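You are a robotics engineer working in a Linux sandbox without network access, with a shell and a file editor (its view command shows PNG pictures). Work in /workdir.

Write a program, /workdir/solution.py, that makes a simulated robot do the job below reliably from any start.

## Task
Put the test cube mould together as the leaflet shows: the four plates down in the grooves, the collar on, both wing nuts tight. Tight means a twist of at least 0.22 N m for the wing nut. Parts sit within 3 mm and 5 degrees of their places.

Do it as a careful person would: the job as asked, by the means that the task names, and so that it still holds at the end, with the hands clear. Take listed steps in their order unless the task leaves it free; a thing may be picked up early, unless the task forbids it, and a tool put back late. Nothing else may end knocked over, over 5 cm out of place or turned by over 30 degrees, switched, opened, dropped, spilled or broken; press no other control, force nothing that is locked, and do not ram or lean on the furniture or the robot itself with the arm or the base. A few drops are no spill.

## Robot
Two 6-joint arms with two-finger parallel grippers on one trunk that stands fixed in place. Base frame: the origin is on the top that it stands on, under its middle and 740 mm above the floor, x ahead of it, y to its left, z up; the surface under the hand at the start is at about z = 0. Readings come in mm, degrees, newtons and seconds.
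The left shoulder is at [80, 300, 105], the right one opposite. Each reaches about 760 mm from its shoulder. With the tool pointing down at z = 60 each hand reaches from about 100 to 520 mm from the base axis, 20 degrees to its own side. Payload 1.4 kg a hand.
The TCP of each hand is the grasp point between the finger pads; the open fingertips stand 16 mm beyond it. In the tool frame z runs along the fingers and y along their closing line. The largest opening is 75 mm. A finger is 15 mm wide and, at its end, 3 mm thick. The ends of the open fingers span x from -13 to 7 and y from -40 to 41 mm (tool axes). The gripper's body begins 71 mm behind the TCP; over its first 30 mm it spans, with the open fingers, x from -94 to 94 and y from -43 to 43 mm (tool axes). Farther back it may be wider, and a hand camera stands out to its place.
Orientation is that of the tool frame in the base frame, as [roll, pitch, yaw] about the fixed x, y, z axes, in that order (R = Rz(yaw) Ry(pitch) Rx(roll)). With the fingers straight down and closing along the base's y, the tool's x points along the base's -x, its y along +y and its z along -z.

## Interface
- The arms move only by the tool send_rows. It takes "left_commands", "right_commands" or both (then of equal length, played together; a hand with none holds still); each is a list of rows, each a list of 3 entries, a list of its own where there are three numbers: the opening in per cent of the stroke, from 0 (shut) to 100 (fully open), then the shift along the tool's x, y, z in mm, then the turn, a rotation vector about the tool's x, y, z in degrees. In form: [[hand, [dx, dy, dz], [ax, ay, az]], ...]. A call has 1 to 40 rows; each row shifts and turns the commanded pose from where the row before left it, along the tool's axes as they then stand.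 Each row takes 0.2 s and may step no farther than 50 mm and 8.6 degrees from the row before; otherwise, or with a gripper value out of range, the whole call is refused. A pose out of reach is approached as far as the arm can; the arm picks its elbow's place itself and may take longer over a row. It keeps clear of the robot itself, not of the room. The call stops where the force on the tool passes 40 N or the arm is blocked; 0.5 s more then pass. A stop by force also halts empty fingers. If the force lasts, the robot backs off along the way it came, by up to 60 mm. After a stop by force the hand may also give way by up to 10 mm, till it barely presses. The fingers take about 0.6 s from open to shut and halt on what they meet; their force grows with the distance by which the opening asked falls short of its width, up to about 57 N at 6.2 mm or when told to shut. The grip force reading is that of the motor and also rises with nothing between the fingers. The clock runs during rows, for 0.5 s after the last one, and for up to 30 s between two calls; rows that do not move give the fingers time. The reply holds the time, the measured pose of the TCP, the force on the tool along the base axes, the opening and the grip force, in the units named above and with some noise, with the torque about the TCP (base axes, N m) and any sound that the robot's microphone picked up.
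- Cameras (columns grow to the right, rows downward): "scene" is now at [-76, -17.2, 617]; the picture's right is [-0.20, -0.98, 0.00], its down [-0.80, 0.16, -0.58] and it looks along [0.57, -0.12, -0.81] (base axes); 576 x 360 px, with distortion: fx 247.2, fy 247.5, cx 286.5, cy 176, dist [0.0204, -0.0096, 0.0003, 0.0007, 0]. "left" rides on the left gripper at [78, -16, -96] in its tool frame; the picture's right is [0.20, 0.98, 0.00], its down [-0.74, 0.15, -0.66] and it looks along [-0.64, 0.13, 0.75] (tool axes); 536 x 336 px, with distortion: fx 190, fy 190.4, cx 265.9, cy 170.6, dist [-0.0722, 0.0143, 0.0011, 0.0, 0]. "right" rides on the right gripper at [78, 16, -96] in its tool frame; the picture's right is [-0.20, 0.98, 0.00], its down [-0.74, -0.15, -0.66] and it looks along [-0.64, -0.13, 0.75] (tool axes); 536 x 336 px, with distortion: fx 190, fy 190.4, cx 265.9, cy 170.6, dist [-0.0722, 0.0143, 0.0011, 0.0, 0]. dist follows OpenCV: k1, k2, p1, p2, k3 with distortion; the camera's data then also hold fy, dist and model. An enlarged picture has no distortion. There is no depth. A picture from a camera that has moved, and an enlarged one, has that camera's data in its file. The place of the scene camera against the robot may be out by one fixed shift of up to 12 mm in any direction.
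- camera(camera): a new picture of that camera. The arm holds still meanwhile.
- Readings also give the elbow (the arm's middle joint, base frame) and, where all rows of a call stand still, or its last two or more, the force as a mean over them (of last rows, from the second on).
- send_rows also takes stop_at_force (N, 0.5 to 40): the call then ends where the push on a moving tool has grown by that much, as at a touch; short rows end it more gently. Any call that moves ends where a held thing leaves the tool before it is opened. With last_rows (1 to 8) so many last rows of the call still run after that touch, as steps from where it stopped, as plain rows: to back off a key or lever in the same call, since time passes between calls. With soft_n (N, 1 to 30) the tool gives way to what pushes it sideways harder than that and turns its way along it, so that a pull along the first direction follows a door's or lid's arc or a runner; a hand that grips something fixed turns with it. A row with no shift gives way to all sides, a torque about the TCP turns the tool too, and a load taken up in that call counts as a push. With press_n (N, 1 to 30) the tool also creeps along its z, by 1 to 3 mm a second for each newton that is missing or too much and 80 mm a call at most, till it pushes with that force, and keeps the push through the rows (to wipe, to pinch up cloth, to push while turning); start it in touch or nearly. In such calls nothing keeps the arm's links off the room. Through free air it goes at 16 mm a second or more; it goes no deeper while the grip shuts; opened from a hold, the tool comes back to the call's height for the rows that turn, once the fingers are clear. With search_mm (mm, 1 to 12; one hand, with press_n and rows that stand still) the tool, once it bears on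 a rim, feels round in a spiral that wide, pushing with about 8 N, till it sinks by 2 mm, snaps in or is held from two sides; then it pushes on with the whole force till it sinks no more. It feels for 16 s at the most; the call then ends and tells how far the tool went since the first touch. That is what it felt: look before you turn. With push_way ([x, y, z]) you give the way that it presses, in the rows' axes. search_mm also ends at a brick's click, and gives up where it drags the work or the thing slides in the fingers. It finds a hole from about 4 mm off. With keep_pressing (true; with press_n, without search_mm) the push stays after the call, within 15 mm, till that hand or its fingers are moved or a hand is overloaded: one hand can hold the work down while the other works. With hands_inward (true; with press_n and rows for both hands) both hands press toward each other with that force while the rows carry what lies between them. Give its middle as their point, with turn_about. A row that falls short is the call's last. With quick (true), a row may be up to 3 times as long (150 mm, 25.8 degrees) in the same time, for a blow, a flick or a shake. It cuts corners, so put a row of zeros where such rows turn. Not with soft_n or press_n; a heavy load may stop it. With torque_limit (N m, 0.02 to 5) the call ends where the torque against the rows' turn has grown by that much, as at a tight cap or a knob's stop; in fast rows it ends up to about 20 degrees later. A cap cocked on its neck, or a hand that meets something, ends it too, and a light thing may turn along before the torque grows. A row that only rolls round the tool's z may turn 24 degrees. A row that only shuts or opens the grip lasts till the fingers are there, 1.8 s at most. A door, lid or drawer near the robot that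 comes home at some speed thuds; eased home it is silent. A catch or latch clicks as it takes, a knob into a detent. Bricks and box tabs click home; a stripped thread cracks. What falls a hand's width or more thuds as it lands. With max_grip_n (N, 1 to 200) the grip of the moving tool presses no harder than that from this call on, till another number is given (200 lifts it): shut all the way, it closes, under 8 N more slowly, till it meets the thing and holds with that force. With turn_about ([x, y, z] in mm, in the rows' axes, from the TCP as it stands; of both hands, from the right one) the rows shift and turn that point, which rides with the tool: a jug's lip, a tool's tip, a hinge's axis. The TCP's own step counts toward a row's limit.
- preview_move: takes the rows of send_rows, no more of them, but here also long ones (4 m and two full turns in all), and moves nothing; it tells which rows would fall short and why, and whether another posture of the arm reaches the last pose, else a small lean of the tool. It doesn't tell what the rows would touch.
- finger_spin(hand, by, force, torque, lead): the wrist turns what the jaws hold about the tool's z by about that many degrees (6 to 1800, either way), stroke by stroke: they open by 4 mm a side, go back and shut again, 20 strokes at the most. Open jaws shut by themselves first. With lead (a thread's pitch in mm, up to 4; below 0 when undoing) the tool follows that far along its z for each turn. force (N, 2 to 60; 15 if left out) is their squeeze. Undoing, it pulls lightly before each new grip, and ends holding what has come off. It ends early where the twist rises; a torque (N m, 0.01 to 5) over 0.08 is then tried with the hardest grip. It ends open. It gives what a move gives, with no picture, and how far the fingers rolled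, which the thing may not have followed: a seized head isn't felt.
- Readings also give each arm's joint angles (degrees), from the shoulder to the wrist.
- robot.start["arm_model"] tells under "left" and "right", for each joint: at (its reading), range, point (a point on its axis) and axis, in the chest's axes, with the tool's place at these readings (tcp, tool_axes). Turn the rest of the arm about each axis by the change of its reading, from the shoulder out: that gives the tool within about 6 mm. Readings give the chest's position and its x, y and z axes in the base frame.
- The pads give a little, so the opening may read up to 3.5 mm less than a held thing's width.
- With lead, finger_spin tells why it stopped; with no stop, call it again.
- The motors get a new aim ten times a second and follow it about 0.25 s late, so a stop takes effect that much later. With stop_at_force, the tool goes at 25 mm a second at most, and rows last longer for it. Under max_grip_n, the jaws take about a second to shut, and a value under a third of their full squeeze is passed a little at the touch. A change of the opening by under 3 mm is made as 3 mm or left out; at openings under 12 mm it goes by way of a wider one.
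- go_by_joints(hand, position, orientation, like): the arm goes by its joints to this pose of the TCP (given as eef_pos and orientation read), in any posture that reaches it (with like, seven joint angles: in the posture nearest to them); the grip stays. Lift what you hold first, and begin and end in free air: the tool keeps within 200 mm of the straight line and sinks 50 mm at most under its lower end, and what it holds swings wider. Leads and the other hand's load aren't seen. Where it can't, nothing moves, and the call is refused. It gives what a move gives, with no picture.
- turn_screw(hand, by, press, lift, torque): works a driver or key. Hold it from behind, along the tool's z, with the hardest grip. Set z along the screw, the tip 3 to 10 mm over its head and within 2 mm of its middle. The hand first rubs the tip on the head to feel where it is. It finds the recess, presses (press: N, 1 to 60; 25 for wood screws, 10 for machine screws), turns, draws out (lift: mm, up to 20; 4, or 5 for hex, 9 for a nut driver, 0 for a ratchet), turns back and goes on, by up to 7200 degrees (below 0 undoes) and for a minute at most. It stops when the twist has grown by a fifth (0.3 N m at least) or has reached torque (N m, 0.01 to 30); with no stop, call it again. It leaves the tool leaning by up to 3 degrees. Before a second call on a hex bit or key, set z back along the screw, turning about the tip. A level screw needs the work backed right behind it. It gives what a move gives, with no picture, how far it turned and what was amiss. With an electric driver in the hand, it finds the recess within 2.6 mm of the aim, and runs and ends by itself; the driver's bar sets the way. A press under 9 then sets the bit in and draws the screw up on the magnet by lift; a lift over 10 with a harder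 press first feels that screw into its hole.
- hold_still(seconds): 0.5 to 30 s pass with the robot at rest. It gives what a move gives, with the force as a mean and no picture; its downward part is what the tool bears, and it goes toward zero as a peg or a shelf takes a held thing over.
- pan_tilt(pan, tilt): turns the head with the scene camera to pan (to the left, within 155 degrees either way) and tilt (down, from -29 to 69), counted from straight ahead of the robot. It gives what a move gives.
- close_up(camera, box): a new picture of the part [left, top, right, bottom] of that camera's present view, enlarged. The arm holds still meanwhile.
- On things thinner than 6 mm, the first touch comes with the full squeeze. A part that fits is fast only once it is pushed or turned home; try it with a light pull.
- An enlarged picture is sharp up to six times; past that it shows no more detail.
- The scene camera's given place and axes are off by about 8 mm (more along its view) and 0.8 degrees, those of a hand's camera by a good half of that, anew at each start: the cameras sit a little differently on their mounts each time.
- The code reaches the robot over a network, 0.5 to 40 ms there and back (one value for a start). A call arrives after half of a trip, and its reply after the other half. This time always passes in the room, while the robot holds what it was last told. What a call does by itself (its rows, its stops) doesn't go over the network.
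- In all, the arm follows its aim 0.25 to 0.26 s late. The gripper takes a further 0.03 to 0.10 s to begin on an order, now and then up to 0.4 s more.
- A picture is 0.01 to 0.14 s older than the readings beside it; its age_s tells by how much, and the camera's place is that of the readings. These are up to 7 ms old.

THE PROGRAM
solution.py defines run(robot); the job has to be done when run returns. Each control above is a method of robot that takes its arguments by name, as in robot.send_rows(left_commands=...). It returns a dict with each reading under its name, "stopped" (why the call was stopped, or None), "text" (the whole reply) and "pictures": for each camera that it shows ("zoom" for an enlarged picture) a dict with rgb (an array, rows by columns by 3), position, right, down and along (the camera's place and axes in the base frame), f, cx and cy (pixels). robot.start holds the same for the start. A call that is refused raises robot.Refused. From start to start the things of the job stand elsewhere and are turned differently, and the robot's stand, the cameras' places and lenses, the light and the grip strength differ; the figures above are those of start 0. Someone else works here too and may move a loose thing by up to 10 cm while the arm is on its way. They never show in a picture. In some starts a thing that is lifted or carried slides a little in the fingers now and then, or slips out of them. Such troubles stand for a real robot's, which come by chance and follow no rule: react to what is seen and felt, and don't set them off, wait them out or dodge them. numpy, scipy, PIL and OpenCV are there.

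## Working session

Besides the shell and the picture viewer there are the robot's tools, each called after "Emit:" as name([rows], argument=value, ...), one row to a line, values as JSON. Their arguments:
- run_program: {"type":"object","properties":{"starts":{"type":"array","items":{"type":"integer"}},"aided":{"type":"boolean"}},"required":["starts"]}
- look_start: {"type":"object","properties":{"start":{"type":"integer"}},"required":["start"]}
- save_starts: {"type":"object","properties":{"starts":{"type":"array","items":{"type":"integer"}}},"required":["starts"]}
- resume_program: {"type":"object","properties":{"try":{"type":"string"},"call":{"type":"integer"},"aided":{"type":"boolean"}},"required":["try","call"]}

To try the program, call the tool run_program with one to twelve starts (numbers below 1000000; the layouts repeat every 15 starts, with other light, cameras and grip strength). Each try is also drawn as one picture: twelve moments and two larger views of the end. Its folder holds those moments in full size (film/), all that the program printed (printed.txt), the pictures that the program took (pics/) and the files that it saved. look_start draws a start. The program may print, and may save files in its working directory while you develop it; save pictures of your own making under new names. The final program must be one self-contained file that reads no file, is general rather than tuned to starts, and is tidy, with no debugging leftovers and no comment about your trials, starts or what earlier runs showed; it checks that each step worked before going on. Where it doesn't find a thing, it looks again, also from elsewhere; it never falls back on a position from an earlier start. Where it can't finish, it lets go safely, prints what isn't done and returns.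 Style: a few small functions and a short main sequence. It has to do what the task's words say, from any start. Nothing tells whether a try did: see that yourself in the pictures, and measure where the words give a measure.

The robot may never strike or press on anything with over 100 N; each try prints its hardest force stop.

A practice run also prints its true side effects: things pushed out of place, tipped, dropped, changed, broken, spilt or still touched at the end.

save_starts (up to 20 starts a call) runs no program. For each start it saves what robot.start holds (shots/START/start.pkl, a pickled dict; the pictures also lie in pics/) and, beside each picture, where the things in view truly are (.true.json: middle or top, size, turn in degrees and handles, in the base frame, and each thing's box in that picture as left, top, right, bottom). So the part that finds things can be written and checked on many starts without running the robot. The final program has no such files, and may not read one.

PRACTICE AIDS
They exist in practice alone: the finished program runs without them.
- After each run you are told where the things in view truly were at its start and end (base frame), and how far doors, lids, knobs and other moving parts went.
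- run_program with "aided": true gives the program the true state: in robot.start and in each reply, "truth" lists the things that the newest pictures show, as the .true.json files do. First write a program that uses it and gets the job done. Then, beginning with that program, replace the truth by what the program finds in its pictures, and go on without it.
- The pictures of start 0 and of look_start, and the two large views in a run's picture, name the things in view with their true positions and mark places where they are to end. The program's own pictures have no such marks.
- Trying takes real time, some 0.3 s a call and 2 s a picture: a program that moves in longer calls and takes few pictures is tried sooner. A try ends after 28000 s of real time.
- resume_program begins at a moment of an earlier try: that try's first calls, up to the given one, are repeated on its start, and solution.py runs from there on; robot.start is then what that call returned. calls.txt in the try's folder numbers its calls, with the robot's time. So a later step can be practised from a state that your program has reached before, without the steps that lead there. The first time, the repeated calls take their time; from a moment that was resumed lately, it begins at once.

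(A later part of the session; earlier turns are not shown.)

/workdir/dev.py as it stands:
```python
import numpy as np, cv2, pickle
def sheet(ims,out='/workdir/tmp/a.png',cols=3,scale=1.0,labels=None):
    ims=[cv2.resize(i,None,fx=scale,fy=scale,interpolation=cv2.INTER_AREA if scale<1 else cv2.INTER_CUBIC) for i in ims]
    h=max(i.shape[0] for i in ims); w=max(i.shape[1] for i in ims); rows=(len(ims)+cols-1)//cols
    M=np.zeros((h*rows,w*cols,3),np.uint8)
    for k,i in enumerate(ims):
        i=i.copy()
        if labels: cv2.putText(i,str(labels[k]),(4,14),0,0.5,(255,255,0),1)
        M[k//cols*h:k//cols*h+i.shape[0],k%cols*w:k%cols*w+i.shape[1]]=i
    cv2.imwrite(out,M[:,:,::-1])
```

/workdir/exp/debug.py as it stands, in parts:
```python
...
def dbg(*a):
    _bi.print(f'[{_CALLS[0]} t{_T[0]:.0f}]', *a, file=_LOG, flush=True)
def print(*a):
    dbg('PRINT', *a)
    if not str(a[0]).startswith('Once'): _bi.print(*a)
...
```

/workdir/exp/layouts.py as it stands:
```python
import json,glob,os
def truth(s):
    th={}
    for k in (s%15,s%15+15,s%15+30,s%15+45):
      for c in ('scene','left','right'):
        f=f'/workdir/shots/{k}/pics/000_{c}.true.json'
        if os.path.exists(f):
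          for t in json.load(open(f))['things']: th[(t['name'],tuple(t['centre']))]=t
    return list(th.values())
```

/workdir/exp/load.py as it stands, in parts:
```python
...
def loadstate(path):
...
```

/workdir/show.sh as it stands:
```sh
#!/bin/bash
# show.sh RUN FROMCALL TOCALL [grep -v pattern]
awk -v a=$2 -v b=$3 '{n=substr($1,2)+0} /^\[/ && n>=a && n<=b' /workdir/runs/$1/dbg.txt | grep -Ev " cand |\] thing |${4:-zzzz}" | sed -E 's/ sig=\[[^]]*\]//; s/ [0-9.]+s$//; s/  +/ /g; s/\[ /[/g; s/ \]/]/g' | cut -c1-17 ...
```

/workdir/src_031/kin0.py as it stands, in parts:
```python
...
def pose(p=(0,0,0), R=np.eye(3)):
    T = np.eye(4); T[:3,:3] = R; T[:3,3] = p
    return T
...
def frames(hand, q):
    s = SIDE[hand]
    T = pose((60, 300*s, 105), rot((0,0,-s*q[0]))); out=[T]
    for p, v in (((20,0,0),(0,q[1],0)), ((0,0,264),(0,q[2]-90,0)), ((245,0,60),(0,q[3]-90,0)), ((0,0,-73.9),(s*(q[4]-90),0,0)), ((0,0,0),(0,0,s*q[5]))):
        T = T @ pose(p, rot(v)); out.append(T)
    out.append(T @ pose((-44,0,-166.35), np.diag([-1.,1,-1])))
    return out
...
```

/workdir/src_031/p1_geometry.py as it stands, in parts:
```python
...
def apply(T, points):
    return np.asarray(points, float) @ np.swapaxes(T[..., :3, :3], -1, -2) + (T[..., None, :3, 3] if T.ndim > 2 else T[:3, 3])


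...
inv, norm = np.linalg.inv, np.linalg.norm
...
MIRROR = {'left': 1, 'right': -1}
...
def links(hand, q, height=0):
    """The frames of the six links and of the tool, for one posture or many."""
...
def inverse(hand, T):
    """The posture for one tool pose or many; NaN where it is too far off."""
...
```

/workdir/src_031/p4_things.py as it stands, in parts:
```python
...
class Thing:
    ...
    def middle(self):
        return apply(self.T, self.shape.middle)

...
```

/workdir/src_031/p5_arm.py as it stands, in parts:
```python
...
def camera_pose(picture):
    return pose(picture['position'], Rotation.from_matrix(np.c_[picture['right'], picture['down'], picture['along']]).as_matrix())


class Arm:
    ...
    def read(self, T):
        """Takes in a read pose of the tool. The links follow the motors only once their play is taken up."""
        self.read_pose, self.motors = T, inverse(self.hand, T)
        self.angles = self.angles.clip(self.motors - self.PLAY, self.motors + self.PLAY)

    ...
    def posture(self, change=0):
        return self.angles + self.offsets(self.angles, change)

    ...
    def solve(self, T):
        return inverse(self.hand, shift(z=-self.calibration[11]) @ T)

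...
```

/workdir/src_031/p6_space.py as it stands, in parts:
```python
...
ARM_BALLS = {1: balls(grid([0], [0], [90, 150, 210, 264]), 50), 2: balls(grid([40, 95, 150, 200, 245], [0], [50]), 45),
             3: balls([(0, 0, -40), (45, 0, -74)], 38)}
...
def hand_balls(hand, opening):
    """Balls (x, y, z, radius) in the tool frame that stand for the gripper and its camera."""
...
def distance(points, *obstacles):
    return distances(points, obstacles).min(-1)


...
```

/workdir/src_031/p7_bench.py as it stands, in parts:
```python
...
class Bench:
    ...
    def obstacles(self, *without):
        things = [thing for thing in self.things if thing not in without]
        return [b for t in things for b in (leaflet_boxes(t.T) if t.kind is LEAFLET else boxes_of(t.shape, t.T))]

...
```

```bash
cd /workdir && ./show.sh 031_start45 512 552 'fit#|traces| line |settle' | head -30; ./show.sh 031_start45 690 775 'fit#|traces| line |settle' | head -70; grep -m3 "out of reach" runs/031_start45/dbg.txt;  grep -m3 "out of reach" runs/031_start46/dbg.txt
```

```text
[512 t1247] HOME nut
[512 t1247] PLAN drag nut(127.5,217.5,7.5|90.1,0.3,-76.6) 
[513 t1254] grip left 0 -> 0.0 force 43.8
[515 t1266] swing left n=2 to [21.4 -21.1 130.7 89.3 83.4 78.9] miss [-0.9 0. -0.1 0.4 0.2 -1.4]
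[517 t1269] swing left n=1 to [26.9 -7.8 135.7 81. 86.7 86.2] miss [-0.2 0.3 0.2 0.2 0.5 0.2]
[529 t1283] TOUCH aim -8.0 at -3.8
[530 t1286] text: send_rows the left forearm leant on something, up to 13 N
[531 t1288] text: send_rows the left forearm leant on something, up to 10 N
[531 t1288] HUNT nut(140.8,183.6,7.9|89.7,1.1,-76.8)
[532 t1293] swing left n=1 to [56.9 -44.6 118.4 76.5 102.7 108.3] miss [-0.3 -1.1 0.2 0.7 -2.2 -0.1]
[536 t1301] swing left n=1 to [13.7 -25.6 137. 66.7 72.5 57.5] miss [-0. 1.2 -0.5 -0.1 0.7 -0.2]
[541 t1314] swing left n=2 to [54.1 -26.7 122.1 69.1 102.2 -34.8] miss [0.7 -1. 0.3 0.3 -0.4 0.7]
[545 t1325] swing left n=2 to [50.9 -37.7 128.9 66.2 82.2 34.1] miss [-0.3 -0.2 -0. 0.7 -0.3 -0.4]
[548 t1325] VERDICT#205 at [130.4 189.3 12.] merit 0.98 score 0.67 (141.8,195.8,11.0|-112.8,0.3,123.5) mid [132.7 189.7 6.4]
[548 t1325] hunt gives 
[548 t1325] PLAN drag nut(141.8,195.8,11.0|-112.8,0.3,123.5) 
[548 t1325] TROUBLE no way found to move the nut
[548 t1325] PRINT Once more: no way found to move the nut
[549 t1343] swing left n=1 to [50.5 -32.5 111. 80.1 82. 33.] miss [-0.3 0.2 0.4 -0.6 -0.5 0.1]
[549 t1343] HUNT nut(141.8,195.8,11.0|-112.8,0.3,123.5)
[550 t1347] swing left n=1 to [40.6 -44.4 113.2 73.4 78.9 61.1] miss [-1.4 0.2 -0.3 0.9 -1.4 -1.]
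[693 t1838] swing right n=2 to [-35. -15. 85. 80. 57. 103.] miss [0.1 0.2 0.2 -0.5 1.2 0.]
[695 t1849] swing left n=1 to [73. -26.9 124.3 74.7 111.9 54.7] miss [-0.7 -0.7 0.3 -0.3 -0.4 -0.6]
[698 t1849] VERDICT#231 at [129.8 192.5 12.] merit 0.75 score 0.65 (138.4,198.0,11.9|-112.9,-2.7,124.3) mid [129.2 192. 7.3]
[698 t1849] hunt gives 
[698 t1849] PLAN 5.7 pick right nut(138.4,198.0,11.9|-112.9,-2.7,124.3) g37
[700 t1873] swing left n=1 to [-35. -15. 85. 80. 57. 103.] miss [0.8 0.3 0.5 -0.5 0.7 1.]
[701 t1875] grip right 52 -> 52.0 force 0.1
[703 t1889] swing right n=2 to [88.5 36.5 77.5 43.9 117.6 48.7] miss [-0.1 -0.6 0.5 0.3 -1.1 -0.1]
[706 t1891] text: send_rows right hand out of reach, approached as far as the arm can: row 1 (row 1: the arm would meet the robot's body; short by 3.0 mm and 1.0 degrees)
[706 t1891] TROUBLE the right arm fell short of its aim
[706 t1891] PRINT Once more: the right arm fell short of its aim
[708 t1895] swing right n=2 to [89. 34.1 68.1 55. 120.4 48.] miss [0.2 0. 0.5 -0.5 0.1 0.]
[708 t1895] PLAN 8.4 pick right nut(137.2,198.4,13.8|-114.7,-1.1,124.5) g37
[709 t1896] grip right 52 -> 52.0 force 0.0
[710 t1902] swing right n=2 to [89.2 35.5 79.5 41.7 119.2 48.5] miss [0.2 -0.2 -0.1 0.2 0.2 -0.2]
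[713 t1905] text: send_rows right hand out of reach, approached as far as the arm can: row 1 (row 1: the arm would meet the robot's body; short by 5.0 mm and 0.0 degrees)
[713 t1905] TROUBLE the right arm fell short of its aim
[713 t1905] PRINT Once more: the right arm fell short of its aim
[715 t1908] swing right n=2 to [89. 34.4 66.8 55.5 119.6 48.6] miss [0.3 -0.2 0.3 -0. 0.2 0.1]
[715 t1908] PLAN 16.5 pick right nut(137.1,198.4,13.6|-114.7,-1.0,124.4) g37
[716 t1914] grip right 52 -> 52.0 force 0.1
[717 t1916] swing right n=2 to [89.2 35.5 79.4 41.8 119.2 48.6] miss [0.1 0. -0.1 0.9 0.1 0.2]
[720 t1919] text: send_rows right hand out of reach, approached as far as the arm can: row 1 (row 1: the arm would meet the robot's body; short by 5.0 mm and 1.0 degrees)
[720 t1919] TROUBLE the right arm fell short of its aim
[720 t1919] PRINT Once more: the right arm fell short of its aim
[722 t1922] swing right n=2 to [88.9 34. 67.7 55.1 119.3 48.8] miss [0.1 -0.3 0.3 -0.2 0. -0.2]
[722 t1922] PLAN 29.9 pick right nut(137.1,198.3,13.5|-114.7,-0.9,124.4) g37
[723 t1927] grip right 52 -> 52.0 force 0.1
[724 t1934] swing right n=2 to [89.2 35.5 79.4 41.8 119.2 48.6] miss [0. 0.5 -0.8 1.7 0.3 -0.2]
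[726 t1935] text: send_rows right hand out of reach, approached as far as the arm can: row 2 (row 2: the arm would meet the robot's body; short by 6.0 mm and 1.0 degrees)
[726 t1935] TROUBLE the right arm fell short of its aim
[726 t1935] PRINT Once more: the right arm fell short of its aim
[728 t1938] swing right n=2 to [89.2 34.3 66.4 56.6 119.5 48.3] miss [0.1 0. 0.8 -0.6 -0.2 -0.]
[728 t1938] PLAN drag nut(137.0,198.4,13.7|-114.7,-0.9,124.4) 
[729 t1945] grip right 0 -> 0.0 force 44.3
[730 t1951] swing right n=1 to [76. 37.3 61.6 56. 66.3 -23.2] miss [-0.1 -0.1 -0.1 1. 0. 0.1]
[732 t1957] swing right n=3 to [76. 37.5 72.6 44.8 66.3 -23.4] miss [-0. 0.2 -0.5 -0.7 -0.1 -0.1]
[743 t1970] TOUCH aim -8.0 at -7.8
[745 t1975] HUNT nut(183.0,189.2,13.5|-114.7,-1.1,124.5)
[746 t1983] swing right n=1 to [69.5 17. 84.8 38.4 80.2 91.3] miss [-0. -0. 0. 0. 0.2 -0.1]
[749 t1986] swing right n=1 to [66.3 25.9 79.9 42.8 79.2 87.8] miss [0.2 -0.2 0.5 -0.4 0.3 0.4]
[752 t1995] swing right n=1 to [-35. -15. 85. 80. 57. 103.] miss [0. -0.3 -0.1 0.6 0.2 0.3]
[753 t2001] swing left n=1 to [-0.2 -2.8 118.1 75.9 75.1 51.3] miss [-0. 0.2 -0.4 0.3 -0.3 0.]
[756 t2007] swing left n=1 to [38.8 -57.1 128.9 79.3 79.1 31.4] miss [-1.5 -0.2 0.2 0.2 -0.1 -1.5]
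[759 t2007] VERDICT#239 at [168.9 199. 12.] merit 0.69 score 0.70 (174.5,204.7,12.7|-88.8,-19.3,149.7) mid [168.6 194.5 12.9]
[759 t2007] hunt gives 
[759 t2007] PLAN 1.7 pick left nut(174.5,204.7,12.7|-88.8,-19.3,149.7) g6
[760 t2022] grip left 52 -> 52.4 force 0.2
[762 t2034] swing left n=3 to [81.8 4.5 121.8 84.1 111.9 -32.5] miss [1.1 -0.5 0.4 -0.2 -0.1 1.]
[764 t2037] swing left n=1 to [82.1 11.4 128.1 71.7 112.8 -32.6] miss [0.2 0.2 0.4 0.1 -0.1 0.3]
[771 t2045] TOUCH aim -2.0 at 2.4
[772 t2047] grip left 0 -> 0.0 force 43.8
[773 t2048] grip left 52 -> 51.5 force 0.0
[774 t2051] TROUBLE the nut was not caught
[774 t2051] PRINT Once more: the nut was not caught
[775 t2053] swing left n=1 to [82.2 2.4 119.9 89.1 112.6 -33.3] miss [0.2 0. 0. -0.2 -0.1 -0.2]
[775 t2053] HUNT nut(177.3,202.6,10.8|-89.3,-18.9,148.8)
[706 t1891]    text: send_rows right hand out of reach, approached as far as the arm can: row 1 (row 1: the arm would meet the robot's body; short by 3.0 mm and 1.0 degrees)
[713 t1905]    text: send_rows right hand out of reach, approached as far as the arm can: row 1 (row 1: the arm would meet the robot's body; short by 5.0 mm and 0.0 degrees)
[720 t1919]    text: send_rows right hand out of reach, approached as far as the arm can: row 1 (row 1: the arm would meet the robot's body; short by 5.0 mm and 1.0 degrees)
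[431 t1089]    text: send_rows right hand out of reach, approached as far as the arm can: row 20 (row 20: the arm would meet the other arm; short by 5.0 mm and 1.0 degrees) | the right forearm leant on something, up to 5 N
```

```bash
cd /workdir && ./show.sh 031_start51 294 638 'fit#|traces| line |settle|swing|grip |held moved|hunt gives|^ *\[\[|corner' | head -90
```

```text
[294 t745] HOME plate
[294 t745] PLAN drag collar(666.3,-281.4,-0.3|0.1,0.0,106.7) 
[306 t772] TOUCH aim -3.5 at 2.3
[308 t782] HUNT collar(545.0,-256.1,-0.4|0.0,0.1,106.6)
[322 t802] VERDICT#159 at [681. -317.7 12.] merit 1.23 score 0.88 (666.9,-283.5,-1.0|0.1,0.0,-73.3) mid [666.9 -283.5 9.2]
[322 t802] PLAN drag collar(666.9,-283.5,-1.0|0.1,0.0,-73.3) 
[340 t856] TOUCH aim -8.0 at -4.0
[342 t864] HUNT collar(581.3,-312.3,-0.1|0.6,0.0,-73.2)
[358 t887] VERDICT#166 at [658.2 -266.9 12.] merit 1.30 score 0.89 (666.7,-282.1,-0.7|-0.1,-0.0,106.7) mid [666.7 -282.1 9.6]
[358 t887] PLAN drag collar(666.7,-282.1,-0.7|-0.1,-0.0,106.7) 
[372 t935] TOUCH aim -3.5 at 2.1
[374 t946] HUNT collar(524.8,-260.6,-0.9|-0.4,0.3,106.3)
[390 t975] VERDICT#171 at [666.6 -320.9 12.] merit 1.26 score 0.87 (666.6,-283.8,-0.7|-0.0,0.1,106.5) mid [666.6 -283.7 9.5]
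[390 t975] PLAN drag collar(666.6,-283.8,-0.7|-0.0,0.1,106.5) 
[403 t1021] TOUCH aim -5.0 at 0.0
[405 t1032] HUNT collar(532.9,-219.4,-0.6|-0.2,0.2,106.3)
[421 t1061] VERDICT#177 at [658.6 -244.6 12.] merit 1.22 score 0.88 (665.3,-280.9,-1.1|0.1,-0.1,-72.8) mid [665.3 -280.9 9.2]
[421 t1061] PLAN drag collar(665.3,-280.9,-1.1|0.1,-0.1,-72.8) 
[435 t1103] TOUCH aim -5.0 at 0.9
[437 t1114] HUNT collar(526.9,-232.3,-1.2|0.4,-0.2,-73.1)
[451 t1135] VERDICT#182 at [664.2 -301.4 12.] merit 1.29 score 0.88 (664.2,-280.9,-1.3|0.1,-0.1,-73.5) mid [664.2 -280.9 8.9]
[451 t1135] PLAN drag collar(664.2,-280.9,-1.3|0.1,-0.1,-73.5) 
[466 t1181] TOUCH aim -6.5 at -0.8
[469 t1192] HUNT collar(513.3,-246.3,-1.0|0.1,-0.1,-73.6)
[481 t1214] VERDICT#185 at [661.6 -282.3 12.] merit 1.21 score 0.86 (662.5,-283.3,-1.0|-0.1,0.0,106.8) mid [662.5 -283.3 9.3]
[481 t1214] PLAN drag collar(662.5,-283.3,-1.0|-0.1,0.0,106.8) 
[490 t1252] TOUCH aim 2.5 at 9.7
[492 t1261] HUNT collar(545.5,-267.9,-1.3|-0.2,-0.0,106.7)
[507 t1284] VERDICT#191 at [672.2 -325.9 12.] merit 1.31 score 0.89 (662.9,-280.8,-1.0|-0.1,0.0,106.9) mid [662.9 -280.8 9.3]
[507 t1284] PLAN drag collar(662.9,-280.8,-1.0|-0.1,0.0,106.9) 
[523 t1338] TOUCH aim -6.5 at -0.6
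[525 t1348] HUNT collar(530.2,-266.7,-0.5|-0.1,0.2,106.6)
[539 t1372] VERDICT#196 at [647.3 -235.5 12.] merit 1.33 score 0.89 (661.4,-278.8,-0.7|-0.0,-0.0,106.8) mid [661.4 -278.8 9.5]
[539 t1372] PLAN drag collar(661.4,-278.8,-0.7|-0.0,-0.0,106.8) 
[556 t1422] TOUCH aim -8.0 at -2.2
[558 t1430] HUNT collar(565.2,-294.9,-0.9|0.0,0.1,106.7)
[574 t1458] VERDICT#203 at [584.5 -270.7 12.] merit 1.19 score 0.88 (583.3,-291.1,-1.0|-0.0,0.1,86.8) mid [583.3 -291. 9.3]
[574 t1458] PLAN 13.2 pick right collar(583.3,-291.1,-1.0|-0.0,0.1,86.8) g32
[588 t1503] TOUCH aim -0.5 at 0.8
[591 t1507] PLAN 9.0 set_down right (301.4,-363.0,0.0|0.0,0.0,-84.8)
[601 t1536] TOUCH aim -2.0 at 0.9
[601 t1536] RELEASE right (301.4,-363.0,0.0|0.0,0.0,-84.8)
[604 t1540] PLAN 1.3 pick right collar(300.4,-364.4,0.1|-0.0,-0.0,-85.0) g0
[616 t1563] TOUCH aim -0.5 at 1.0
[619 t1567] PLAN 4.1 insert right (0.0,0.0,58.0|0.0,0.0,180.0)
[629 t1589] SIGHT [-1.2 0.9 23.3 0.3 -0.1 -0.] ekf [-0.6 1.9 22.5 0.1 0.2 0.2]
[634 t1617] WORK collar to 10 True z=[2.1 -2.1 -5.8 -9.8] first=[-0.1 0.1 2.1 -0. -0.1 -0.] last=[0.7 -1.3 -9.8 -0.3 -0.1 -0.1]
[635 t1618] WORK collar to 2 True z=[-15.] first=[0.2 -0.5 -15. -0.1 -0.1 0.] last=[0.2 -0.5 -15. -0.1 -0.1 0.]
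[635 t1618] RELEASE right (341.7,-81.4,58.1|0.2,-0.1,116.9) base(341.4,-81.4,0.1|-0.2,0.1,-63.1)
[638 t1623] HOME collar
[638 t1623] PLAN 1.7 pick right nut(368.0,126.2,7.7|90.6,5.5,-78.0) g14
```

```bash
cd /workdir && ./show.sh 031_start43 432 990 'fit#|traces| line |settle|swing|held moved|hunt gives|HUNT|PRINT' | cut -c1-140 | head -100
```

```text
[432 t961] HOME nut
[432 t961] PLAN drag nut(216.0,-196.5,6.5|83.0,-18.4,91.2) 
[435 t983] grip right 0 -> 0.0 force 38.9
[439 t994] TROUBLE the nut is not where it was
[458 t1037] VERDICT#176 at [203.9 -50.5 12.] merit 0.23 score 0.49 (155.1,-71.5,15.5|-101.7,-1.1,-44.7) mid [163.3 -63.3 13.1]
[478 t1087] VERDICT#180 at [272.8 -145.9 12.] merit 0.08 score 0.39 (250.5,-103.9,84.4|-119.2,-90.0,92.3) mid [240. -98.6 84.4]
[490 t1120] VERDICT#183 at [182.9 -104.3 12.] merit 0.13 score 0.45 (225.9,-88.2,32.7|157.7,-73.2,157.0) mid [218. -80. 29.6]
[516 t1193] VERDICT#189 at [82.3 10.6 12.] merit 0.00 score 0.00 (32.6,7.0,0.0|0.0,0.0,-86.8) mid [32.6 7. 11.9]
[531 t1237] VERDICT#193 at [135.9 74.1 12.] merit 0.05 score 0.24 (86.8,40.3,28.0|85.2,-89.9,139.5) mid [95.2 48.6 28.]
[554 t1308] VERDICT#196 at [321.5 -100.4 12.] merit 0.00 score 0.00 (300.4,-14.3,0.0|-0.0,-0.0,61.5) mid [300.4 -14.3 11.9]
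[567 t1343] VERDICT#199 at [304.4 -74.3 12.] merit 0.04 score 0.67 (254.3,-128.8,25.9|-175.3,90.0,153.9) mid [264.5 -134.8 25.9]
[588 t1433] VERDICT#201 at [612.6 -212.3 12.] merit 0.23 score 0.22 (628.5,-220.2,14.4|-122.9,5.7,76.9) mid [618.7 -218.6 8.]
[614 t1528] VERDICT#206 at [145.7 -55.2 12.] merit 0.13 score 0.18 (101.0,-21.8,17.0|-90.0,0.0,-44.9) mid [109.3 -13.4 17.]
[614 t1528] TROUBLE the nut is not found
[633 t1574] VERDICT#211 at [175. -86.4 12.] merit 0.35 score 0.68 (252.3,-132.7,100.1|175.6,-45.9,153.3) mid [245.2 -128.1 91.9]
[633 t1574] PLAN drag nut(252.3,-132.7,100.1|175.6,-45.9,153.3) 
[636 t1596] grip right 0 -> 0.0 force 38.7
[640 t1607] TROUBLE the nut is not where it was
[656 t1637] VERDICT#217 at [243.5 -77.9 12.] merit 0.16 score 0.66 (309.7,-137.9,30.5|-180.0,-0.0,-63.6) mid [309.7 -137.9 18.6]
[669 t1664] VERDICT#221 at [203.4 -36. 12.] merit 0.13 score 0.37 (185.8,4.4,13.3|-90.0,0.0,135.3) mid [177.5 -4. 13.3]
[686 t1702] VERDICT#226 at [147.3 -60.2 12.] merit 0.10 score 0.84 (115.9,5.2,94.4|-153.9,36.2,63.0) mid [108.4 2. 85.8]
[704 t1756] VERDICT#230 at [87.2 11.7 12.] merit -0.00 score 0.26 (77.4,36.0,15.0|-90.0,-0.0,-135.4) mid [85.7 27.5 15.]
[719 t1811] VERDICT#233 at [138.6 74.1 12.] merit 0.02 score 0.20 (86.2,35.7,28.0|97.2,-90.0,137.6) mid [93. 45.4 28.]
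[743 t1878] VERDICT#239 at [82.4 15.8 12.] merit 0.00 score 0.00 (19.9,-5.6,19.5|-86.3,-90.0,0.0) mid [19.1 6.2 19.5]
[767 t1952] VERDICT#245 at [140. -48.7 12.] merit 0.35 score 0.78 (132.0,1.0,34.2|-134.6,-81.3,-90.8) mid [140.3 -7.3 32.9]
[767 t1952] PLAN drag nut(132.0,1.0,34.2|-134.6,-81.3,-90.8) 
[767 t1952] TROUBLE no way found to move the nut
[788 t2017] VERDICT#250 at [91.2 6.1 12.] merit 0.07 score 0.41 (165.0,35.3,91.0|102.2,-90.0,-57.2) mid [156.6 26.9 91.]
[819 t2100] VERDICT#255 at [81.8 11.7 12.] merit 0.06 score 0.25 (75.7,29.2,29.4|-124.3,-65.2,-102.3) mid [84. 21.2 26.6]
[831 t2128] VERDICT#259 at [132.1 73.4 12.] merit -0.01 score 0.25 (142.5,90.2,20.5|-114.7,-10.7,-179.9) mid [141.6 79.4 15.6]
[856 t2215] VERDICT#264 at [146.1 -54.8 12.] merit 0.24 score 0.85 (187.3,-51.9,31.0|-79.0,-90.0,28.5) mid [179.7 -42.8 31.]
[871 t2263] VERDICT#265 at [376.8 288.5 12.] merit 1.06 score 0.72 (376.6,285.4,8.0|-90.0,0.0,5.9) mid [375.4 297.2 8.]
[871 t2263] PLAN 1.7 pick left nut(376.6,285.4,8.0|-90.0,0.0,5.9) g6
[872 t2277] grip left 52 -> 51.7 force 0.1
[883 t2301] TOUCH aim 1.0 at 5.8
[884 t2302] grip left 0 -> 37.8 force 49.6
[886 t2305] PLAN 1.3 insert left (120.0,0.0,85.5|0.0,0.0,180.0)
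[896 t2327] SIGHT [0.7 -0.1 5.3 -0.5 -0.5 0.3] ekf [0.4 -0.2 6.1 -0.3 -0.3 0.3]
[901 t2355] WORK nut to -6 False z=[5.3 1.4 0.3 -0.2] first=[-1. -0.9 5.3 -0.5 0.4 -0.1] last=[0.2 2.7 -0.2 1.4 0.1 0.1]
[902 t2355] SIGHT [-0.1 3. 0.1 3.2 -1.1 0.5] ekf [-0.2 3.2 0.3 3.3 -1. 0.5]
[902 t2355] DEPTH [-0.1 3.1 0.1 3.2 -1.1 0.5]
[906 t2361] SIGHT [1.5 0.8 5.1 1.6 -0.2 0.3] ekf [1. 1. 6.5 1.9 0.1 0.3]
[910 t2380] WORK nut to -6 False z=[2.9 -0.5 -0.9] first=[-0.1 0. 2.9 -0.1 -0.1 -0.] last=[-0.2 1.6 -0.9 0.8 0.3 -0.]
[911 t2380] SIGHT [-0.2 2.3 -0.2 1.7 0.3 -0.2] ekf [-0.5 2.3 0.4 1.8 0.5 -0.2]
[911 t2380] DEPTH [-0.1 2. -0.1 1.7 0.3 -0.2]
[914 t2385] SIGHT [0.8 0.1 5.9 1.4 -0.7 0.1] ekf [0.6 -0. 5.9 1.6 -0.6 0.1]
[918 t2404] WORK nut to -6 False z=[4.9 2. 1.7] first=[-2.9 -0.5 4.9 -0.4 0.9 -0.4] last=[0.4 1.2 1.7 0.8 0.3 0.1]
[919 t2404] SIGHT [0.1 1.7 0.2 0.5 0.4 -0.5] ekf [-0.2 1.6 0.9 0.6 0.5 -0.5]
[919 t2404] DEPTH [0.1 2. 0.1 0.5 0.4 -0.5]
[925 t2412] SIGHT [1.6 1.6 4.9 0.8 -0.2 0.3] ekf [1.1 1.4 6.2 1.1 0. 0.4]
[929 t2431] WORK nut to -6 False z=[4.1 2.4 2.3] first=[0.1 -0.3 4.1 -0.2 -0.3 -0.2] last=[0.9 2. 2.3 1.2 -0.2 -0.3]
[930 t2431] SIGHT [0.3 1.3 0.5 0.3 0.8 -0.1] ekf [0.2 1.5 0.8 0.4 1. -0.1]
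[930 t2431] DEPTH [0.2 2.3 0.3 0.3 0.8 -0.1]
[933 t2436] SIGHT [0.5 0.2 7.4 -0.3 0.8 0.1] ekf [0.3 -0.2 7.5 -0. 0.8 0.2]
[936 t2445] STOPPED send_rows stopped in row 26 (left hand): the held thing left the tool; the commanded pose is now the measured one
[936 t2445] TROUBLE the nut slipped out of the fingers
[937 t2446] grip left 52 -> 51.0 force 0.0
[955 t2492] VERDICT#316 at [267.9 -160.5 12.] merit 0.06 score 0.20 (275.6,-159.3,12.7|-90.0,-0.0,103.6) mid [264.1 -162.1 12.7]
[966 t2530] VERDICT#317 at [321.1 -122.5 12.] merit 0.14 score 0.38 (292.0,-130.3,85.1|0.0,0.0,-58.6) mid [292. -130.3 97.]
[982 t2570] VERDICT#321 at [349.8 -191.4 12.] merit 0.43 score 0.59 (292.4,-134.2,85.4|-0.1,0.1,-43.1) mid [292.5 -134.2 97.3]
[982 t2570] PLAN 0.0 pick right nut(292.4,-134.2,85.4|-0.1,0.1,-43.1) g10
[983 t2583] grip right 52 -> 51.7 force 0.0
[990 t2597] grip right 0 -> 37.8 force 50.5
```

```bash
cd /workdir && grep -E "fit#.*(nut|rack)|SURVEY|cand (nut|rack)" runs/031_start43/dbg.txt | head -14 | sed -E 's/ sig=\[[^]]*\]//' | cut -c1-260; grep -E "fit#.* mould" runs/031_start43/dbg.txt | awk '{print $1,$7}' | awk 'NR%6==0' | tr '\n' ' '; echo; ./show.sh 031_start46 305 432 'fit#|traces| line |settle|held moved|hunt gives|PRINT' | cut -c1-150 | tail -42
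```

```text
[13 t24] cand nut (428.4,180.4,8.0|90.0,0.0,-63.8) (254.9,218.8,8.0|90.0,0.0,121.6) (306.4,175.8,8.0|90.0,0.0,111.1) (258.8,311.9,8.0|90.0,0.0,-69.1)
[14 t24] fit#6 nut sc=0.78 su=2 (417.5,158.4,7.9|90.8,-0.0,-64.6) d=[-11.  -21.8  -0.2   0.3  -0.8  -0.8] 3.6s
[15 t24] fit#7 nut sc=0.51 su=27 (252.9,243.2,6.2|80.1,17.7,-84.4) d=[-23.7  16.4   0.1  14.1  14.7 -24.2] 2.7s
[16 t24] fit#8 nut sc=0.41 su=25 (261.6,207.5,8.1|88.7,-0.5,-62.4) d=[-66.4  21.9   0.3  -1.1   1.2   6.5] 2.6s
[17 t24] fit#9 nut sc=0.35 su=7 (249.6,274.6,8.0|89.9,-0.1,-80.4) d=[ -9.9 -35.1  -0.   -0.1   0.  -11.2] 4.8s
[23 t34] cand nut (429.5,154.3,8.0|90.0,0.0,-53.2) (329.3,143.2,8.0|90.0,0.0,-85.0) (281.8,180.7,8.0|90.0,0.0,-85.0) (249.9,-195.9,8.0|90.0,0.0,0.0)
[24 t34] fit#14 nut sc=0.31 su=20 (299.7,215.5,8.2|89.3,8.0,95.8) d=[41.4 37.1  0.4 -7.9 -1.4  0.8] 2.0s
[25 t34] fit#15 nut sc=0.31 su=4 (242.8,-208.9,8.3|90.8,-2.1,-14.7) d=[-10.1 -12.6   0.2   0.4  -2.1 -14.7] 5.8s
[26 t34] fit#16 nut sc=0.18 su=0 (326.2,198.9,8.1|90.9,1.8,-94.6) d=[-0.7  0.2 -0.1  1.7 -1.1  1. ] 2.1s
[27 t34] fit#17 nut sc=0.02 su=0 (31.4,-50.7,8.0|90.0,0.7,22.5) d=[ 1.  -1.1 -0.  -0.2  0.7  1.5] 2.0s
[31 t44] cand rack (236.6,-306.1,0.0|0.0,0.0,87.0) (236.6,-261.1,0.0|0.0,0.0,87.0)
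[32 t44] fit#20 rack sc=0.84 su=5 (237.6,-293.4,0.3|-0.3,-0.4,-89.2) d=[ 1.1 12.8  0.3 -0.4  0.3  3.8] 2.3s
[32 t44] cand nut (241.3,-214.0,8.0|90.0,0.0,-116.7)
[33 t44] fit#21 nut sc=0.50 su=19 (224.6,-196.2,6.5|83.1,-18.4,91.9) d=[  5.6  12.4  -0.2  16.5 -10.9  27.3] 1.5s
[126 (201.2,-41.5,0.5|-0.2,0.2,-45.0) [186 (201.0,-42.4,-0.1|-0.0,0.2,-45.0) [246 (201.0,-41.1,-0.2|0.1,0.6,-45.2) [303 (201.4,-42.2,1.9|-0.4,0.3,-44.9) [378 (201.0,-41.1,0.5|-0.2,0.4,-44.9) [449 (201.4,-43.1,1.4|-0.4,0.3,-44.7) [481 (202.7,-35.2,2.8|0.4,1.1,-45.0) [515 (201.6,-37.6,2.7|-0.1,0.6,-45.1) [559 (201.2,-42.3,0.2|-0.8,0.8,-44.9) [613 (199.8,-38.9,0.6|-0.5,0.6,-44.9) [651 (202.1,-37.8,2.3|-0.0,1.0,-44.5) [676 (200.8,-36.8,1.4|-0.1,0.8,-44.9) [713 (200.5,-41.1,2.1|-0.1,0.6,-45.1) [742 (199.9,-36.1,2.0|-0.0,1.0,-45.1) [772 (202.8,-42.9,3.3|-0.3,-0.2,-44.9) [805 (202.3,-42.4,1.7|-0.4,0.2,-44.9) [844 (201.4,-41.4,1.0|-0.5,0.4,-44.8) [902 (201.0,-40.9,0.4|-0.4,0.4,-44.9) [925 (201.4,-41.4,1.3|-0.6,0.3,-44.8) [973 (227.7,-291.9,0.1|-0.4,-0.3,-89.8) [1002 (204.4,-47.8,0.2|-0.2,0.5,-45.2) [1065 (206.6,-48.7,0.1|-0.1,0.5,-45.3) [1136 (205.7,-49.2,-0.3|-0.1,0.4,-45.2) [1209 (205.6,-49.7,-0.3|-0.4,0.1,-45.2) 
[358 t908] swing right n=1 to [52.5 47.2 73.7 71.1 49.8 71.9] miss [-0.2 0.1 0.1 -0.4 0.1 -0.3]
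[364 t915] grip right 0 -> 0.0 force 35.8
[365 t917] grip right 52 -> 51.6 force 0.1
[366 t919] TROUBLE the nut was not caught
[367 t921] swing right n=1 to [52.3 41.7 65. 81.9 49.3 70.6] miss [0. 0.3 -0.8 0.3 0.2 -0.1]
[367 t921] HUNT nut(172.9,116.7,9.7|-92.9,-6.4,-113.6)
[368 t925] swing right n=1 to [56.9 28.4 55.4 66.1 61.1 60.3] miss [-0.1 0.1 0. 0.6 -0. 0.2]
[372 t934] swing right n=1 to [-35. -15. 85. 80. 57. 103.] miss [-0.2 -0.6 0.7 -0.7 -0.1 -0.3]
[373 t941] swing left n=1 to [13.6 -32.9 135.5 64.3 62. 62.2] miss [0.4 -0.1 -0.1 -0.2 0.1 0.5]
[376 t947] swing left n=1 to [29.5 -6.3 118.5 77. 85.5 90.3] miss [-0.1 -0.3 0.4 0.3 -0.2 -0.5]
[380 t953] swing left n=1 to [67.9 -17.6 117.1 77.1 120.6 105.6] miss [0.4 0.2 0.1 0.5 -0.1 0.5]
[383 t953] VERDICT#149 at [150. 147. 12.] merit 0.83 score 0.62 (161.0,144.2,11.3|-112.8,-0.7,83.2) mid [150.1 145.6 6.7]
[383 t953] PLAN drag nut(161.0,144.2,11.3|-112.8,-0.7,83.2) 
[383 t953] TROUBLE no way found to move the nut
[384 t972] swing left n=1 to [69.9 -22.5 106.1 86.1 122. 107.4] miss [-0.1 0.4 -0.6 0.2 0. -0.1]
[384 t972] HUNT nut(161.0,144.2,11.3|-112.8,-0.7,83.2)
[385 t976] swing left n=1 to [39.8 -39.7 106.9 80.7 95.6 99.1] miss [0.7 -0.1 0.1 0. 0.9 0.5]
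[389 t984] swing left n=1 to [48.8 3.6 109.1 68.2 78.2 17.3] miss [-0.7 -0.1 0.5 -0.4 -0.7 -0.4]
[393 t988] swing left n=1 to [50.6 8.9 105.2 80.2 68.5 -37.3] miss [-0.1 -0. -0.1 -0.1 -0.2 0.1]
[397 t1000] swing left n=1 to [-35. -15. 85. 80. 57. 103.] miss [-0.3 -0.3 -0. -0.4 -0.2 -0.7]
[398 t1008] swing right n=1 to [39.1 7.7 116.6 25.1 47.8 105.4] miss [0.2 0.7 -0.5 0.3 0.3 0.]
[401 t1008] VERDICT#153 at [149.3 143.3 12.] merit 0.84 score 0.59 (158.8,144.0,10.8|-112.3,0.3,83.0) mid [148. 145.3 6.3]
[401 t1008] PLAN drag nut(158.8,144.0,10.8|-112.3,0.3,83.0) 
[401 t1008] TROUBLE no way found to move the nut
[402 t1025] swing right n=1 to [39.2 5. 104.1 41.6 48.4 105.2] miss [0.2 -0. -0.2 -0.3 -0.1 0.2]
[402 t1025] HUNT nut(158.8,144.0,10.8|-112.3,0.3,83.0)
[403 t1031] swing right n=1 to [64.9 6.7 77.8 67.2 79. 79.6] miss [-0.2 0.2 0.3 -0.6 -0.4 -0.]
[407 t1033] swing right n=1 to [63.6 13.4 79.4 59.1 72.7 71.5] miss [0.2 0.1 -0.1 1.1 0.1 -0.]
[411 t1040] swing right n=1 to [54.7 52.7 53.5 78.5 57.6 91.4] miss [-0.1 -0.7 1.1 -1.1 -0.1 -0.1]
[415 t1049] swing right n=1 to [36.4 0.9 124.1 25.4 40.6 98.7] miss [0.1 0.6 -1.3 0.9 0.4 -0.2]
[418 t1049] VERDICT#158 at [148.3 143.5 12.] merit 0.83 score 0.60 (159.8,145.2,10.8|-112.4,-0.6,82.8) mid [148.9 146.6 6.3]
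[418 t1049] PLAN drag nut(159.8,145.2,10.8|-112.4,-0.6,82.8) 
[418 t1049] TROUBLE no way found to move the nut
[419 t1069] swing right n=1 to [36.5 -1.7 109.5 43.4 40.9 98.5] miss [-0.2 -0.6 0.7 -0.7 -0.2 -0.2]
[419 t1069] HUNT nut(159.8,145.2,10.8|-112.4,-0.6,82.8)
[420 t1073] swing right n=1 to [51.9 13.9 90.6 41.4 65.9 91.6] miss [-0. 0.3 -0.4 0.4 -0.1 0.2]
[424 t1079] swing right n=1 to [58.6 34.3 61.7 68. 64.8 46.2] miss [-0.1 0.2 -0.2 -0.2 -0.2 -0.]
[428 t1084] swing right n=1 to [72.3 25.7 85.7 66.1 86.3 66.2] miss [0.1 0.1 -0. -0. -0.1 -0.2]
[431 t1089] text: send_rows right hand out of reach, approached as far as the arm can: row 20 (row 20: the arm would meet the other arm; short by 5.0 
[431 t1089] TROUBLE the right arm fell short of its aim
[431 t1089] HUNT nut(159.8,145.3,10.8|-112.4,-0.6,82.9)
[432 t1090] text: go_by_joints the right forearm leant on something, up to 4 N
```

```bash
cd /workdir && ./show.sh 031_start45 517 531 'fit#' | cut -c1-170; grep -h "leant" runs/0[23]*/dbg.txt | cut -c1-200; grep -l "leant" runs/0[23]*/dbg.txt; head -c 600 runs/031_start46/calls.txt; sed -n '431,433p' runs/031_start46/calls.txt | cut -c1-400
```

```text
[517 t1269] swing left n=1 to [26.9 -7.8 135.7 81. 86.7 86.2] miss [-0.2 0.3 0.2 0.2 0.5 0.2]
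[519 t1271] line left {'stop_at_force': 25} miss [0.1 1.5 -1. 0.7 0.3 0.1] F=[-0.6 0.7 2.] w=0.0 
[520 t1272] line left miss [0. 0.3 0.1 -0.2 -0.4 -0.2] F=[1.8 -1.3 0.1] w=0.0 
[521 t1273] line left miss [1.1 -0.6 -0.2 -0.1 0. -0.1] F=[-1.4 1.9 -1.2] w=0.0 
[521 t1273] settle left (122.5,208.4,37.6|151.2,-4.7,-118.7) miss [1.1 -0.6 -0.2 -0.1 0. -0.1]
[522 t1274] line left miss [-0.5 0.2 0.8 0.1 0.3 -0.1] F=[0.4 1.1 2.2] w=0.0 
[523 t1275] line left miss [-1.1 0.5 2. 0.2 0.4 -0.] F=[-0.2 1.4 3.1] w=0.0 
[524 t1276] line left miss [-3.3 1.3 2.7 0.4 1. 0.] F=[-0.7 1.8 2.6] w=0.0 
[525 t1278] line left miss [-1.5 0.1 2. 0.1 0.5 0.] F=[0.1 1.1 1.3] w=0.0 
[526 t1279] line left miss [-2.8 1.6 2.5 0.3 0.8 0.5] F=[-0.2 -0.8 3.4] w=0.0 
[527 t1280] line left miss [-3.9 1.8 3.5 0.5 1.1 0.2] F=[0.7 1.8 3.2] w=0.0 
[528 t1281] line left miss [-4.9 2.4 4.4 0.8 1.5 0.2] F=[0.7 -0.2 1.9] w=0.0 
[529 t1283] line left miss [-6.6 3.3 4.4 1. 1.8 0.2] F=[2.4 -0.8 3.9] w=0.0 
[529 t1283] TOUCH aim -8.0 at -3.8
[530 t1286] text: send_rows the left forearm leant on something, up to 13 N
[530 t1286] line left miss [-8.7 5.4 6.7 1.5 2.2 0.3] F=[-0.8 4.8 3.2] w=0.0 
[531 t1288] text: send_rows the left forearm leant on something, up to 10 N
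[531 t1288] HUNT nut(140.8,183.6,7.9|89.7,1.1,-76.8)
[526 t1401]    text: send_rows right hand out of reach, approached as far as the arm can: row 36 (row 36: the arm would meet the other arm; short by 5.0 mm and 2.0 degrees) | the right forearm leant o
[527 t1421]    text: go_by_joints the right forearm leant on something, up to 13 N
[528 t1429]    text: send_rows the left upper arm leant on something, up to 6 N
[557 t1579]    text: send_rows right hand out of reach, approached as far as the arm can: row 40 (row 40: the arm would meet the other arm; short by 8.0 mm and 2.0 degrees) | the left upper arm leant 
[558 t1600]    text: go_by_joints the left upper arm leant on something, up to 5 N
[530 t1286]    text: send_rows the left forearm leant on something, up to 13 N
[531 t1288]    text: send_rows the left forearm leant on something, up to 10 N
[431 t1089]    text: send_rows right hand out of reach, approached as far as the arm can: row 20 (row 20: the arm would meet the other arm; short by 5.0 mm and 1.0 degrees) | the right forearm leant o
[432 t1090]    text: go_by_joints the right forearm leant on something, up to 4 N
runs/028_start30/dbg.txt
runs/031_start45/dbg.txt
runs/031_start46/dbg.txt
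1 0.7 s go_by_joints
2 9.3 s send_rows
3 9.3 s close_up
4 11.4 s send_rows
5 12.1 s go_by_joints
6 20.6 s send_rows
7 20.7 s close_up
8 22.6 s send_rows
9 23.9 s send_rows
10 23.9 s close_up
11 24.2 s close_up
12 25.2 s close_up
13 27.5 s close_up
14 28.4 s close_up
15 29.1 s close_up
16 29.7 s close_up
17 31.7 s send_rows
18 31.7 s close_up
19 31.8 s close_up
20 33.5 s close_up
21 37.8 s send_rows
22 37.8 s close_up
23 37.9 s close_up
24 43.3 s send_rows
25 46.8 s send_rows
26 46.8 s close_up
27 46.9 s close_up
28 47.5 s close_up
29 48.5 s close_up
30 49.9 s close_up
31 54.3 s send_rows
32 62431 1088.9 s send_rows
432 1089.8 s go_by_joints
433 1096.5 s send_rows
```

```bash
cd /workdir && cat > exp/t3.py <<'EOF'
import re,glob,numpy as np
exec(open('exp/layouts.py').read())
for run in sorted(glob.glob('runs/028_*')+glob.glob('runs/031_*')+glob.glob('runs/025_*')):
    L=open(run+'/dbg.txt').read().split('SURVEY')
    if len(L)<2: continue
    found=[np.array(m.split(),float) for m in re.findall(r'nut\[([^\]]*)\]',L[1].split('\n')[0])]
    out=[]
    for m in re.finditer(r'fit#(\d+) nut sc=([\d.]+) su=(\d+) \(([^|]*)\|([^)]*)\)',L[0]):
        p=np.array(m[4].split(','),float); r=np.array(m[5].split(','),float)
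        near=min(np.linalg.norm(p[:2]-f[:2]) for f in found)<35
        if near or float(m[2])>.4: out.append(f"{'*' if near else ''}{m[2]}/{m[3]}/{r[1]:.0f}")
    print(run[5:],len(re.findall('fit#',L[0])),' '.join(out))
EOF
python3 - < exp/t3.py
```

```text
025_start0 16 *0.58/1/0 *0.62/3/-1
025_start1 28 *0.20/3/1 0.45/54/12 *0.77/2/1 *0.69/1/-0
025_start11 24 0.47/53/13 *0.60/1/-0 *0.67/1/0
025_start13 28 *0.77/3/0 0.65/42/0 0.41/18/21 0.55/49/-29 *0.67/8/-2
025_start2 28 *0.69/5/6 *0.45/47/4 *0.56/7/-0
025_start3 25 0.78/1/3 *0.30/7/0 0.45/44/1 0.45/34/-9 *0.61/1/-1
025_start5 32 0.47/25/29 0.41/5/-0 0.47/13/-1 *0.00/0/0 *0.68/3/-1 *0.67/4/-1
025_start6 13 *0.59/3/-4 *0.64/2/5
025_start7 14 *0.65/1/2 *0.81/0/1
025_start8 31 *0.66/1/0 *0.24/3/2 *0.68/4/-0
025_start9 16 0.62/4/-0 *0.54/2/4
028_start30 18 *0.63/2/-0 *0.70/1/-1
028_start31 20 *0.67/2/0 0.44/31/14 0.41/5/-2 *0.77/5/-0 *0.69/5/-0
028_start32 26 *0.66/4/5 *0.60/48/-0 *0.71/6/1 *0.57/8/-1
028_start33 19 0.76/1/-4 *0.72/2/-1
028_start34 15 *0.72/3/-6 *0.68/1/-1
028_start36 14 *0.63/3/-0 *0.68/3/4
028_start37 14 *0.69/1/1 *0.80/0/2
028_start38 30 *0.65/2/1 *0.69/7/-0
028_start39 16 *0.60/5/3 *0.66/4/0
028_start40 23 *0.71/2/0 *0.65/2/0
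028_start42 17 *0.56/1/-1 0.71/3/-0
028_start44 17 *0.59/2/4 *0.67/2/-0
031_start41 20 0.49/24/-27 *0.62/0/0 *0.68/1/0
031_start43 22 *0.78/2/-0 0.51/27/18 0.41/25/-0 *0.31/4/-2 *0.50/19/-18
031_start45 17 *0.61/3/0 *0.67/1/-1
031_start46 26 *0.66/3/-0 0.62/44/-3 *0.64/3/-1
031_start48 16 0.76/1/-6 *0.60/10/4
031_start49 15 *0.73/2/-4 *0.65/0/-1
031_start50 16 *0.73/1/-1 *0.63/1/0
031_start51 15 *0.64/4/5 *0.61/5/-4
031_start52 13 *0.69/1/1 *0.82/0/1
031_start59 17 *0.56/2/4 *0.71/4/-1
031_start68 31 *0.68/1/1 0.48/1/0 0.50/20/2 *0.63/4/-0
031_start69 18 *0.71/4/0 *0.66/5/1
```

```bash
cd /workdir && ls runs/031_start45/film/ && cat > exp/t4.py <<'EOF'
exec(open('exp/load.py').read())
b=loadstate('031_start45/states/0512_*')
arm=b.arms[0]
T=pose((122.5,208.4,30),Rotation.from_euler('xyz',(151.2,-4.7,-118.7),degrees=True).as_matrix())
q=arm.solve(T); print(q)
fr=arm.frames(q)
for j,bl in ARM_BALLS.items():
    P=apply(fr[j],bl[:,:3]); print(j,P.round(), (distance(np.float32(P),*b.obstacles())-bl[:,3]).round())
for t in b.things: print(t.kind.name,t.middle.round())
print(b.arms[1].posture())
EOF
python3 - < exp/t4.py
```

```text
00_0s.png
01_63s.png
02_124s.png
03_209s.png
04_352s.png
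05_502s.png
06_775s.png
07_1020s.png
08_1262s.png
09_1580s.png
10_1849s.png
11_2262s.png
[ 26.95  -4.47 139.59  73.86  86.73  86.2 ]
1 [[ 72. 294. 194.]
 [ 67. 296. 254.]
 [ 63. 298. 314.]
 [ 60. 300. 368.]] [147. 204. 262. 315.]
2 [[116. 271. 375.]
 [151. 254. 336.]
 [185. 236. 297.]
 [217. 220. 261.]
 [245. 206. 229.]] [288. 234. 180. 132.  91.]
3 [[234. 211. 201.]
 [255. 201. 150.]] [78. 23.]
base [315.  36.  44.]
nut [116. 215.   8.]
leaflet [659. 105. 132.]
rack [ 254. -282.    9.]
nut [291. 154.  91.]
[-34.6  -15.97  86.34  78.6   57.06 103.31]
```

View /workdir/runs/031_start45/film.png

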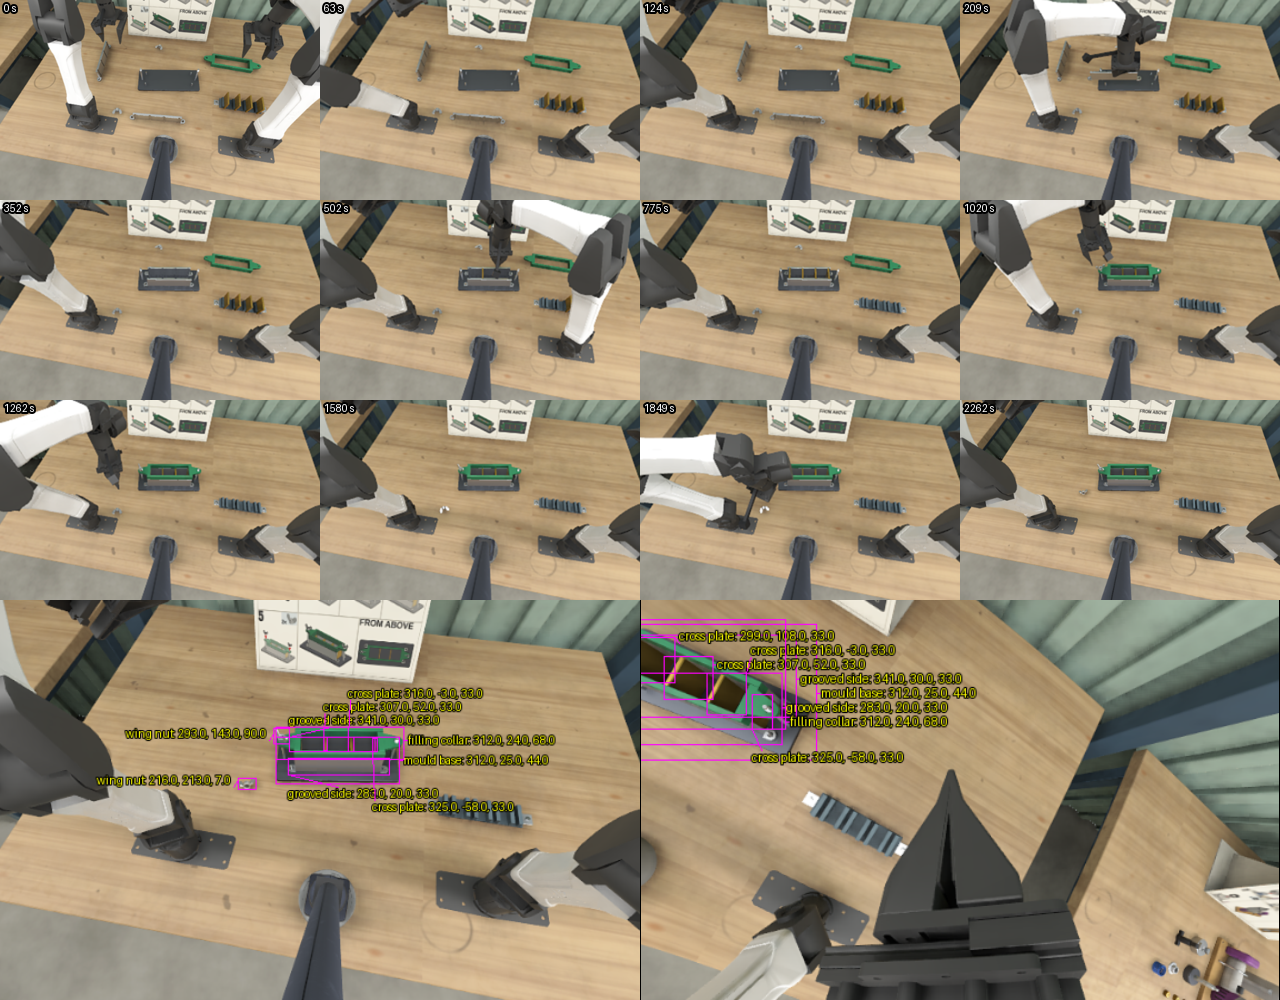

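```bash
cd /workdir && cat > exp/t5.py <<'EOF'
exec(open('exp/load.py').read())
ims=[];lab=[]
for s in sorted(os.listdir('shots'),key=int):
    st=pickle.load(open(f'shots/{s}/start.pkl','rb'))
    p=st['pictures']['scene']
    if 'head pan, tilt' in st: continue
    print(s,np.round(p['position']),p['rgb'].shape,p['f'])
    C=camera_pose(p)
    for hand in MIRROR:
        T=pose(st[hand+'_eef_pos'],Rotation.from_euler('xyz',st[hand+'_orientation'],degrees=True).as_matrix())
        fr=links(hand,inverse(hand,T))
        pr=lambda P:(lambda X:X[:,:2]/X[:,2:]*p['f']+(p['cx'],p['cy']))(apply(inv(C),P))
        c=pr(apply(fr[3],[(0,0,-74)]))[0]; d=apply(inv(C),fr[3][:3,3])[2]; r=190*p['f']/d; k=200/r
        M=np.array([[k,0,200-k*c[0]],[0,k,200-k*c[1]]]); im=cv2.warpAffine(p['rgb'],M,(400,400),flags=cv2.INTER_CUBIC)
        im=(255*(im/255.)**.6).astype(np.uint8)
        for j,bl in list(ARM_BALLS.items())[1:]+[(6,hand_balls(hand,75)[:9])]:
            for (u,v),b in zip(pr(apply(fr[j],bl[:,:3])),bl):
                cv2.circle(im,(int(k*(u-c[0])+200),int(k*(v-c[1])+200)),int(b[3]*200/190),(255,0,255) if j==3 else (0,255,0),1)
        ims.append(im); lab.append(f'{s}{hand}')
sheet(ims[:12],'tmp/a.png',4,1,lab[:12])
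EOF
python3 - < exp/t5.py
```

```text
8 [2920.  958. 1278.] (360, 576, 3) 488.5
9 [-1435. -2548.  1311.] (360, 576, 3) 488.5
19 [-1093. -2387.  1235.] (360, 576, 3) 488.5
23 [1848. 1184.  639.] (360, 576, 3) 488.5
28 [-1390.  4190.  1424.] (360, 576, 3) 488.5
29 [ -484. -3303.  1229.] (360, 576, 3) 488.5
38 [3248. 1127. 1565.] (360, 576, 3) 488.5
53 [2031. 1007. 1174.] (360, 576, 3) 488.5
54 [-1413. -2555.  1282.] (360, 576, 3) 488.5
```

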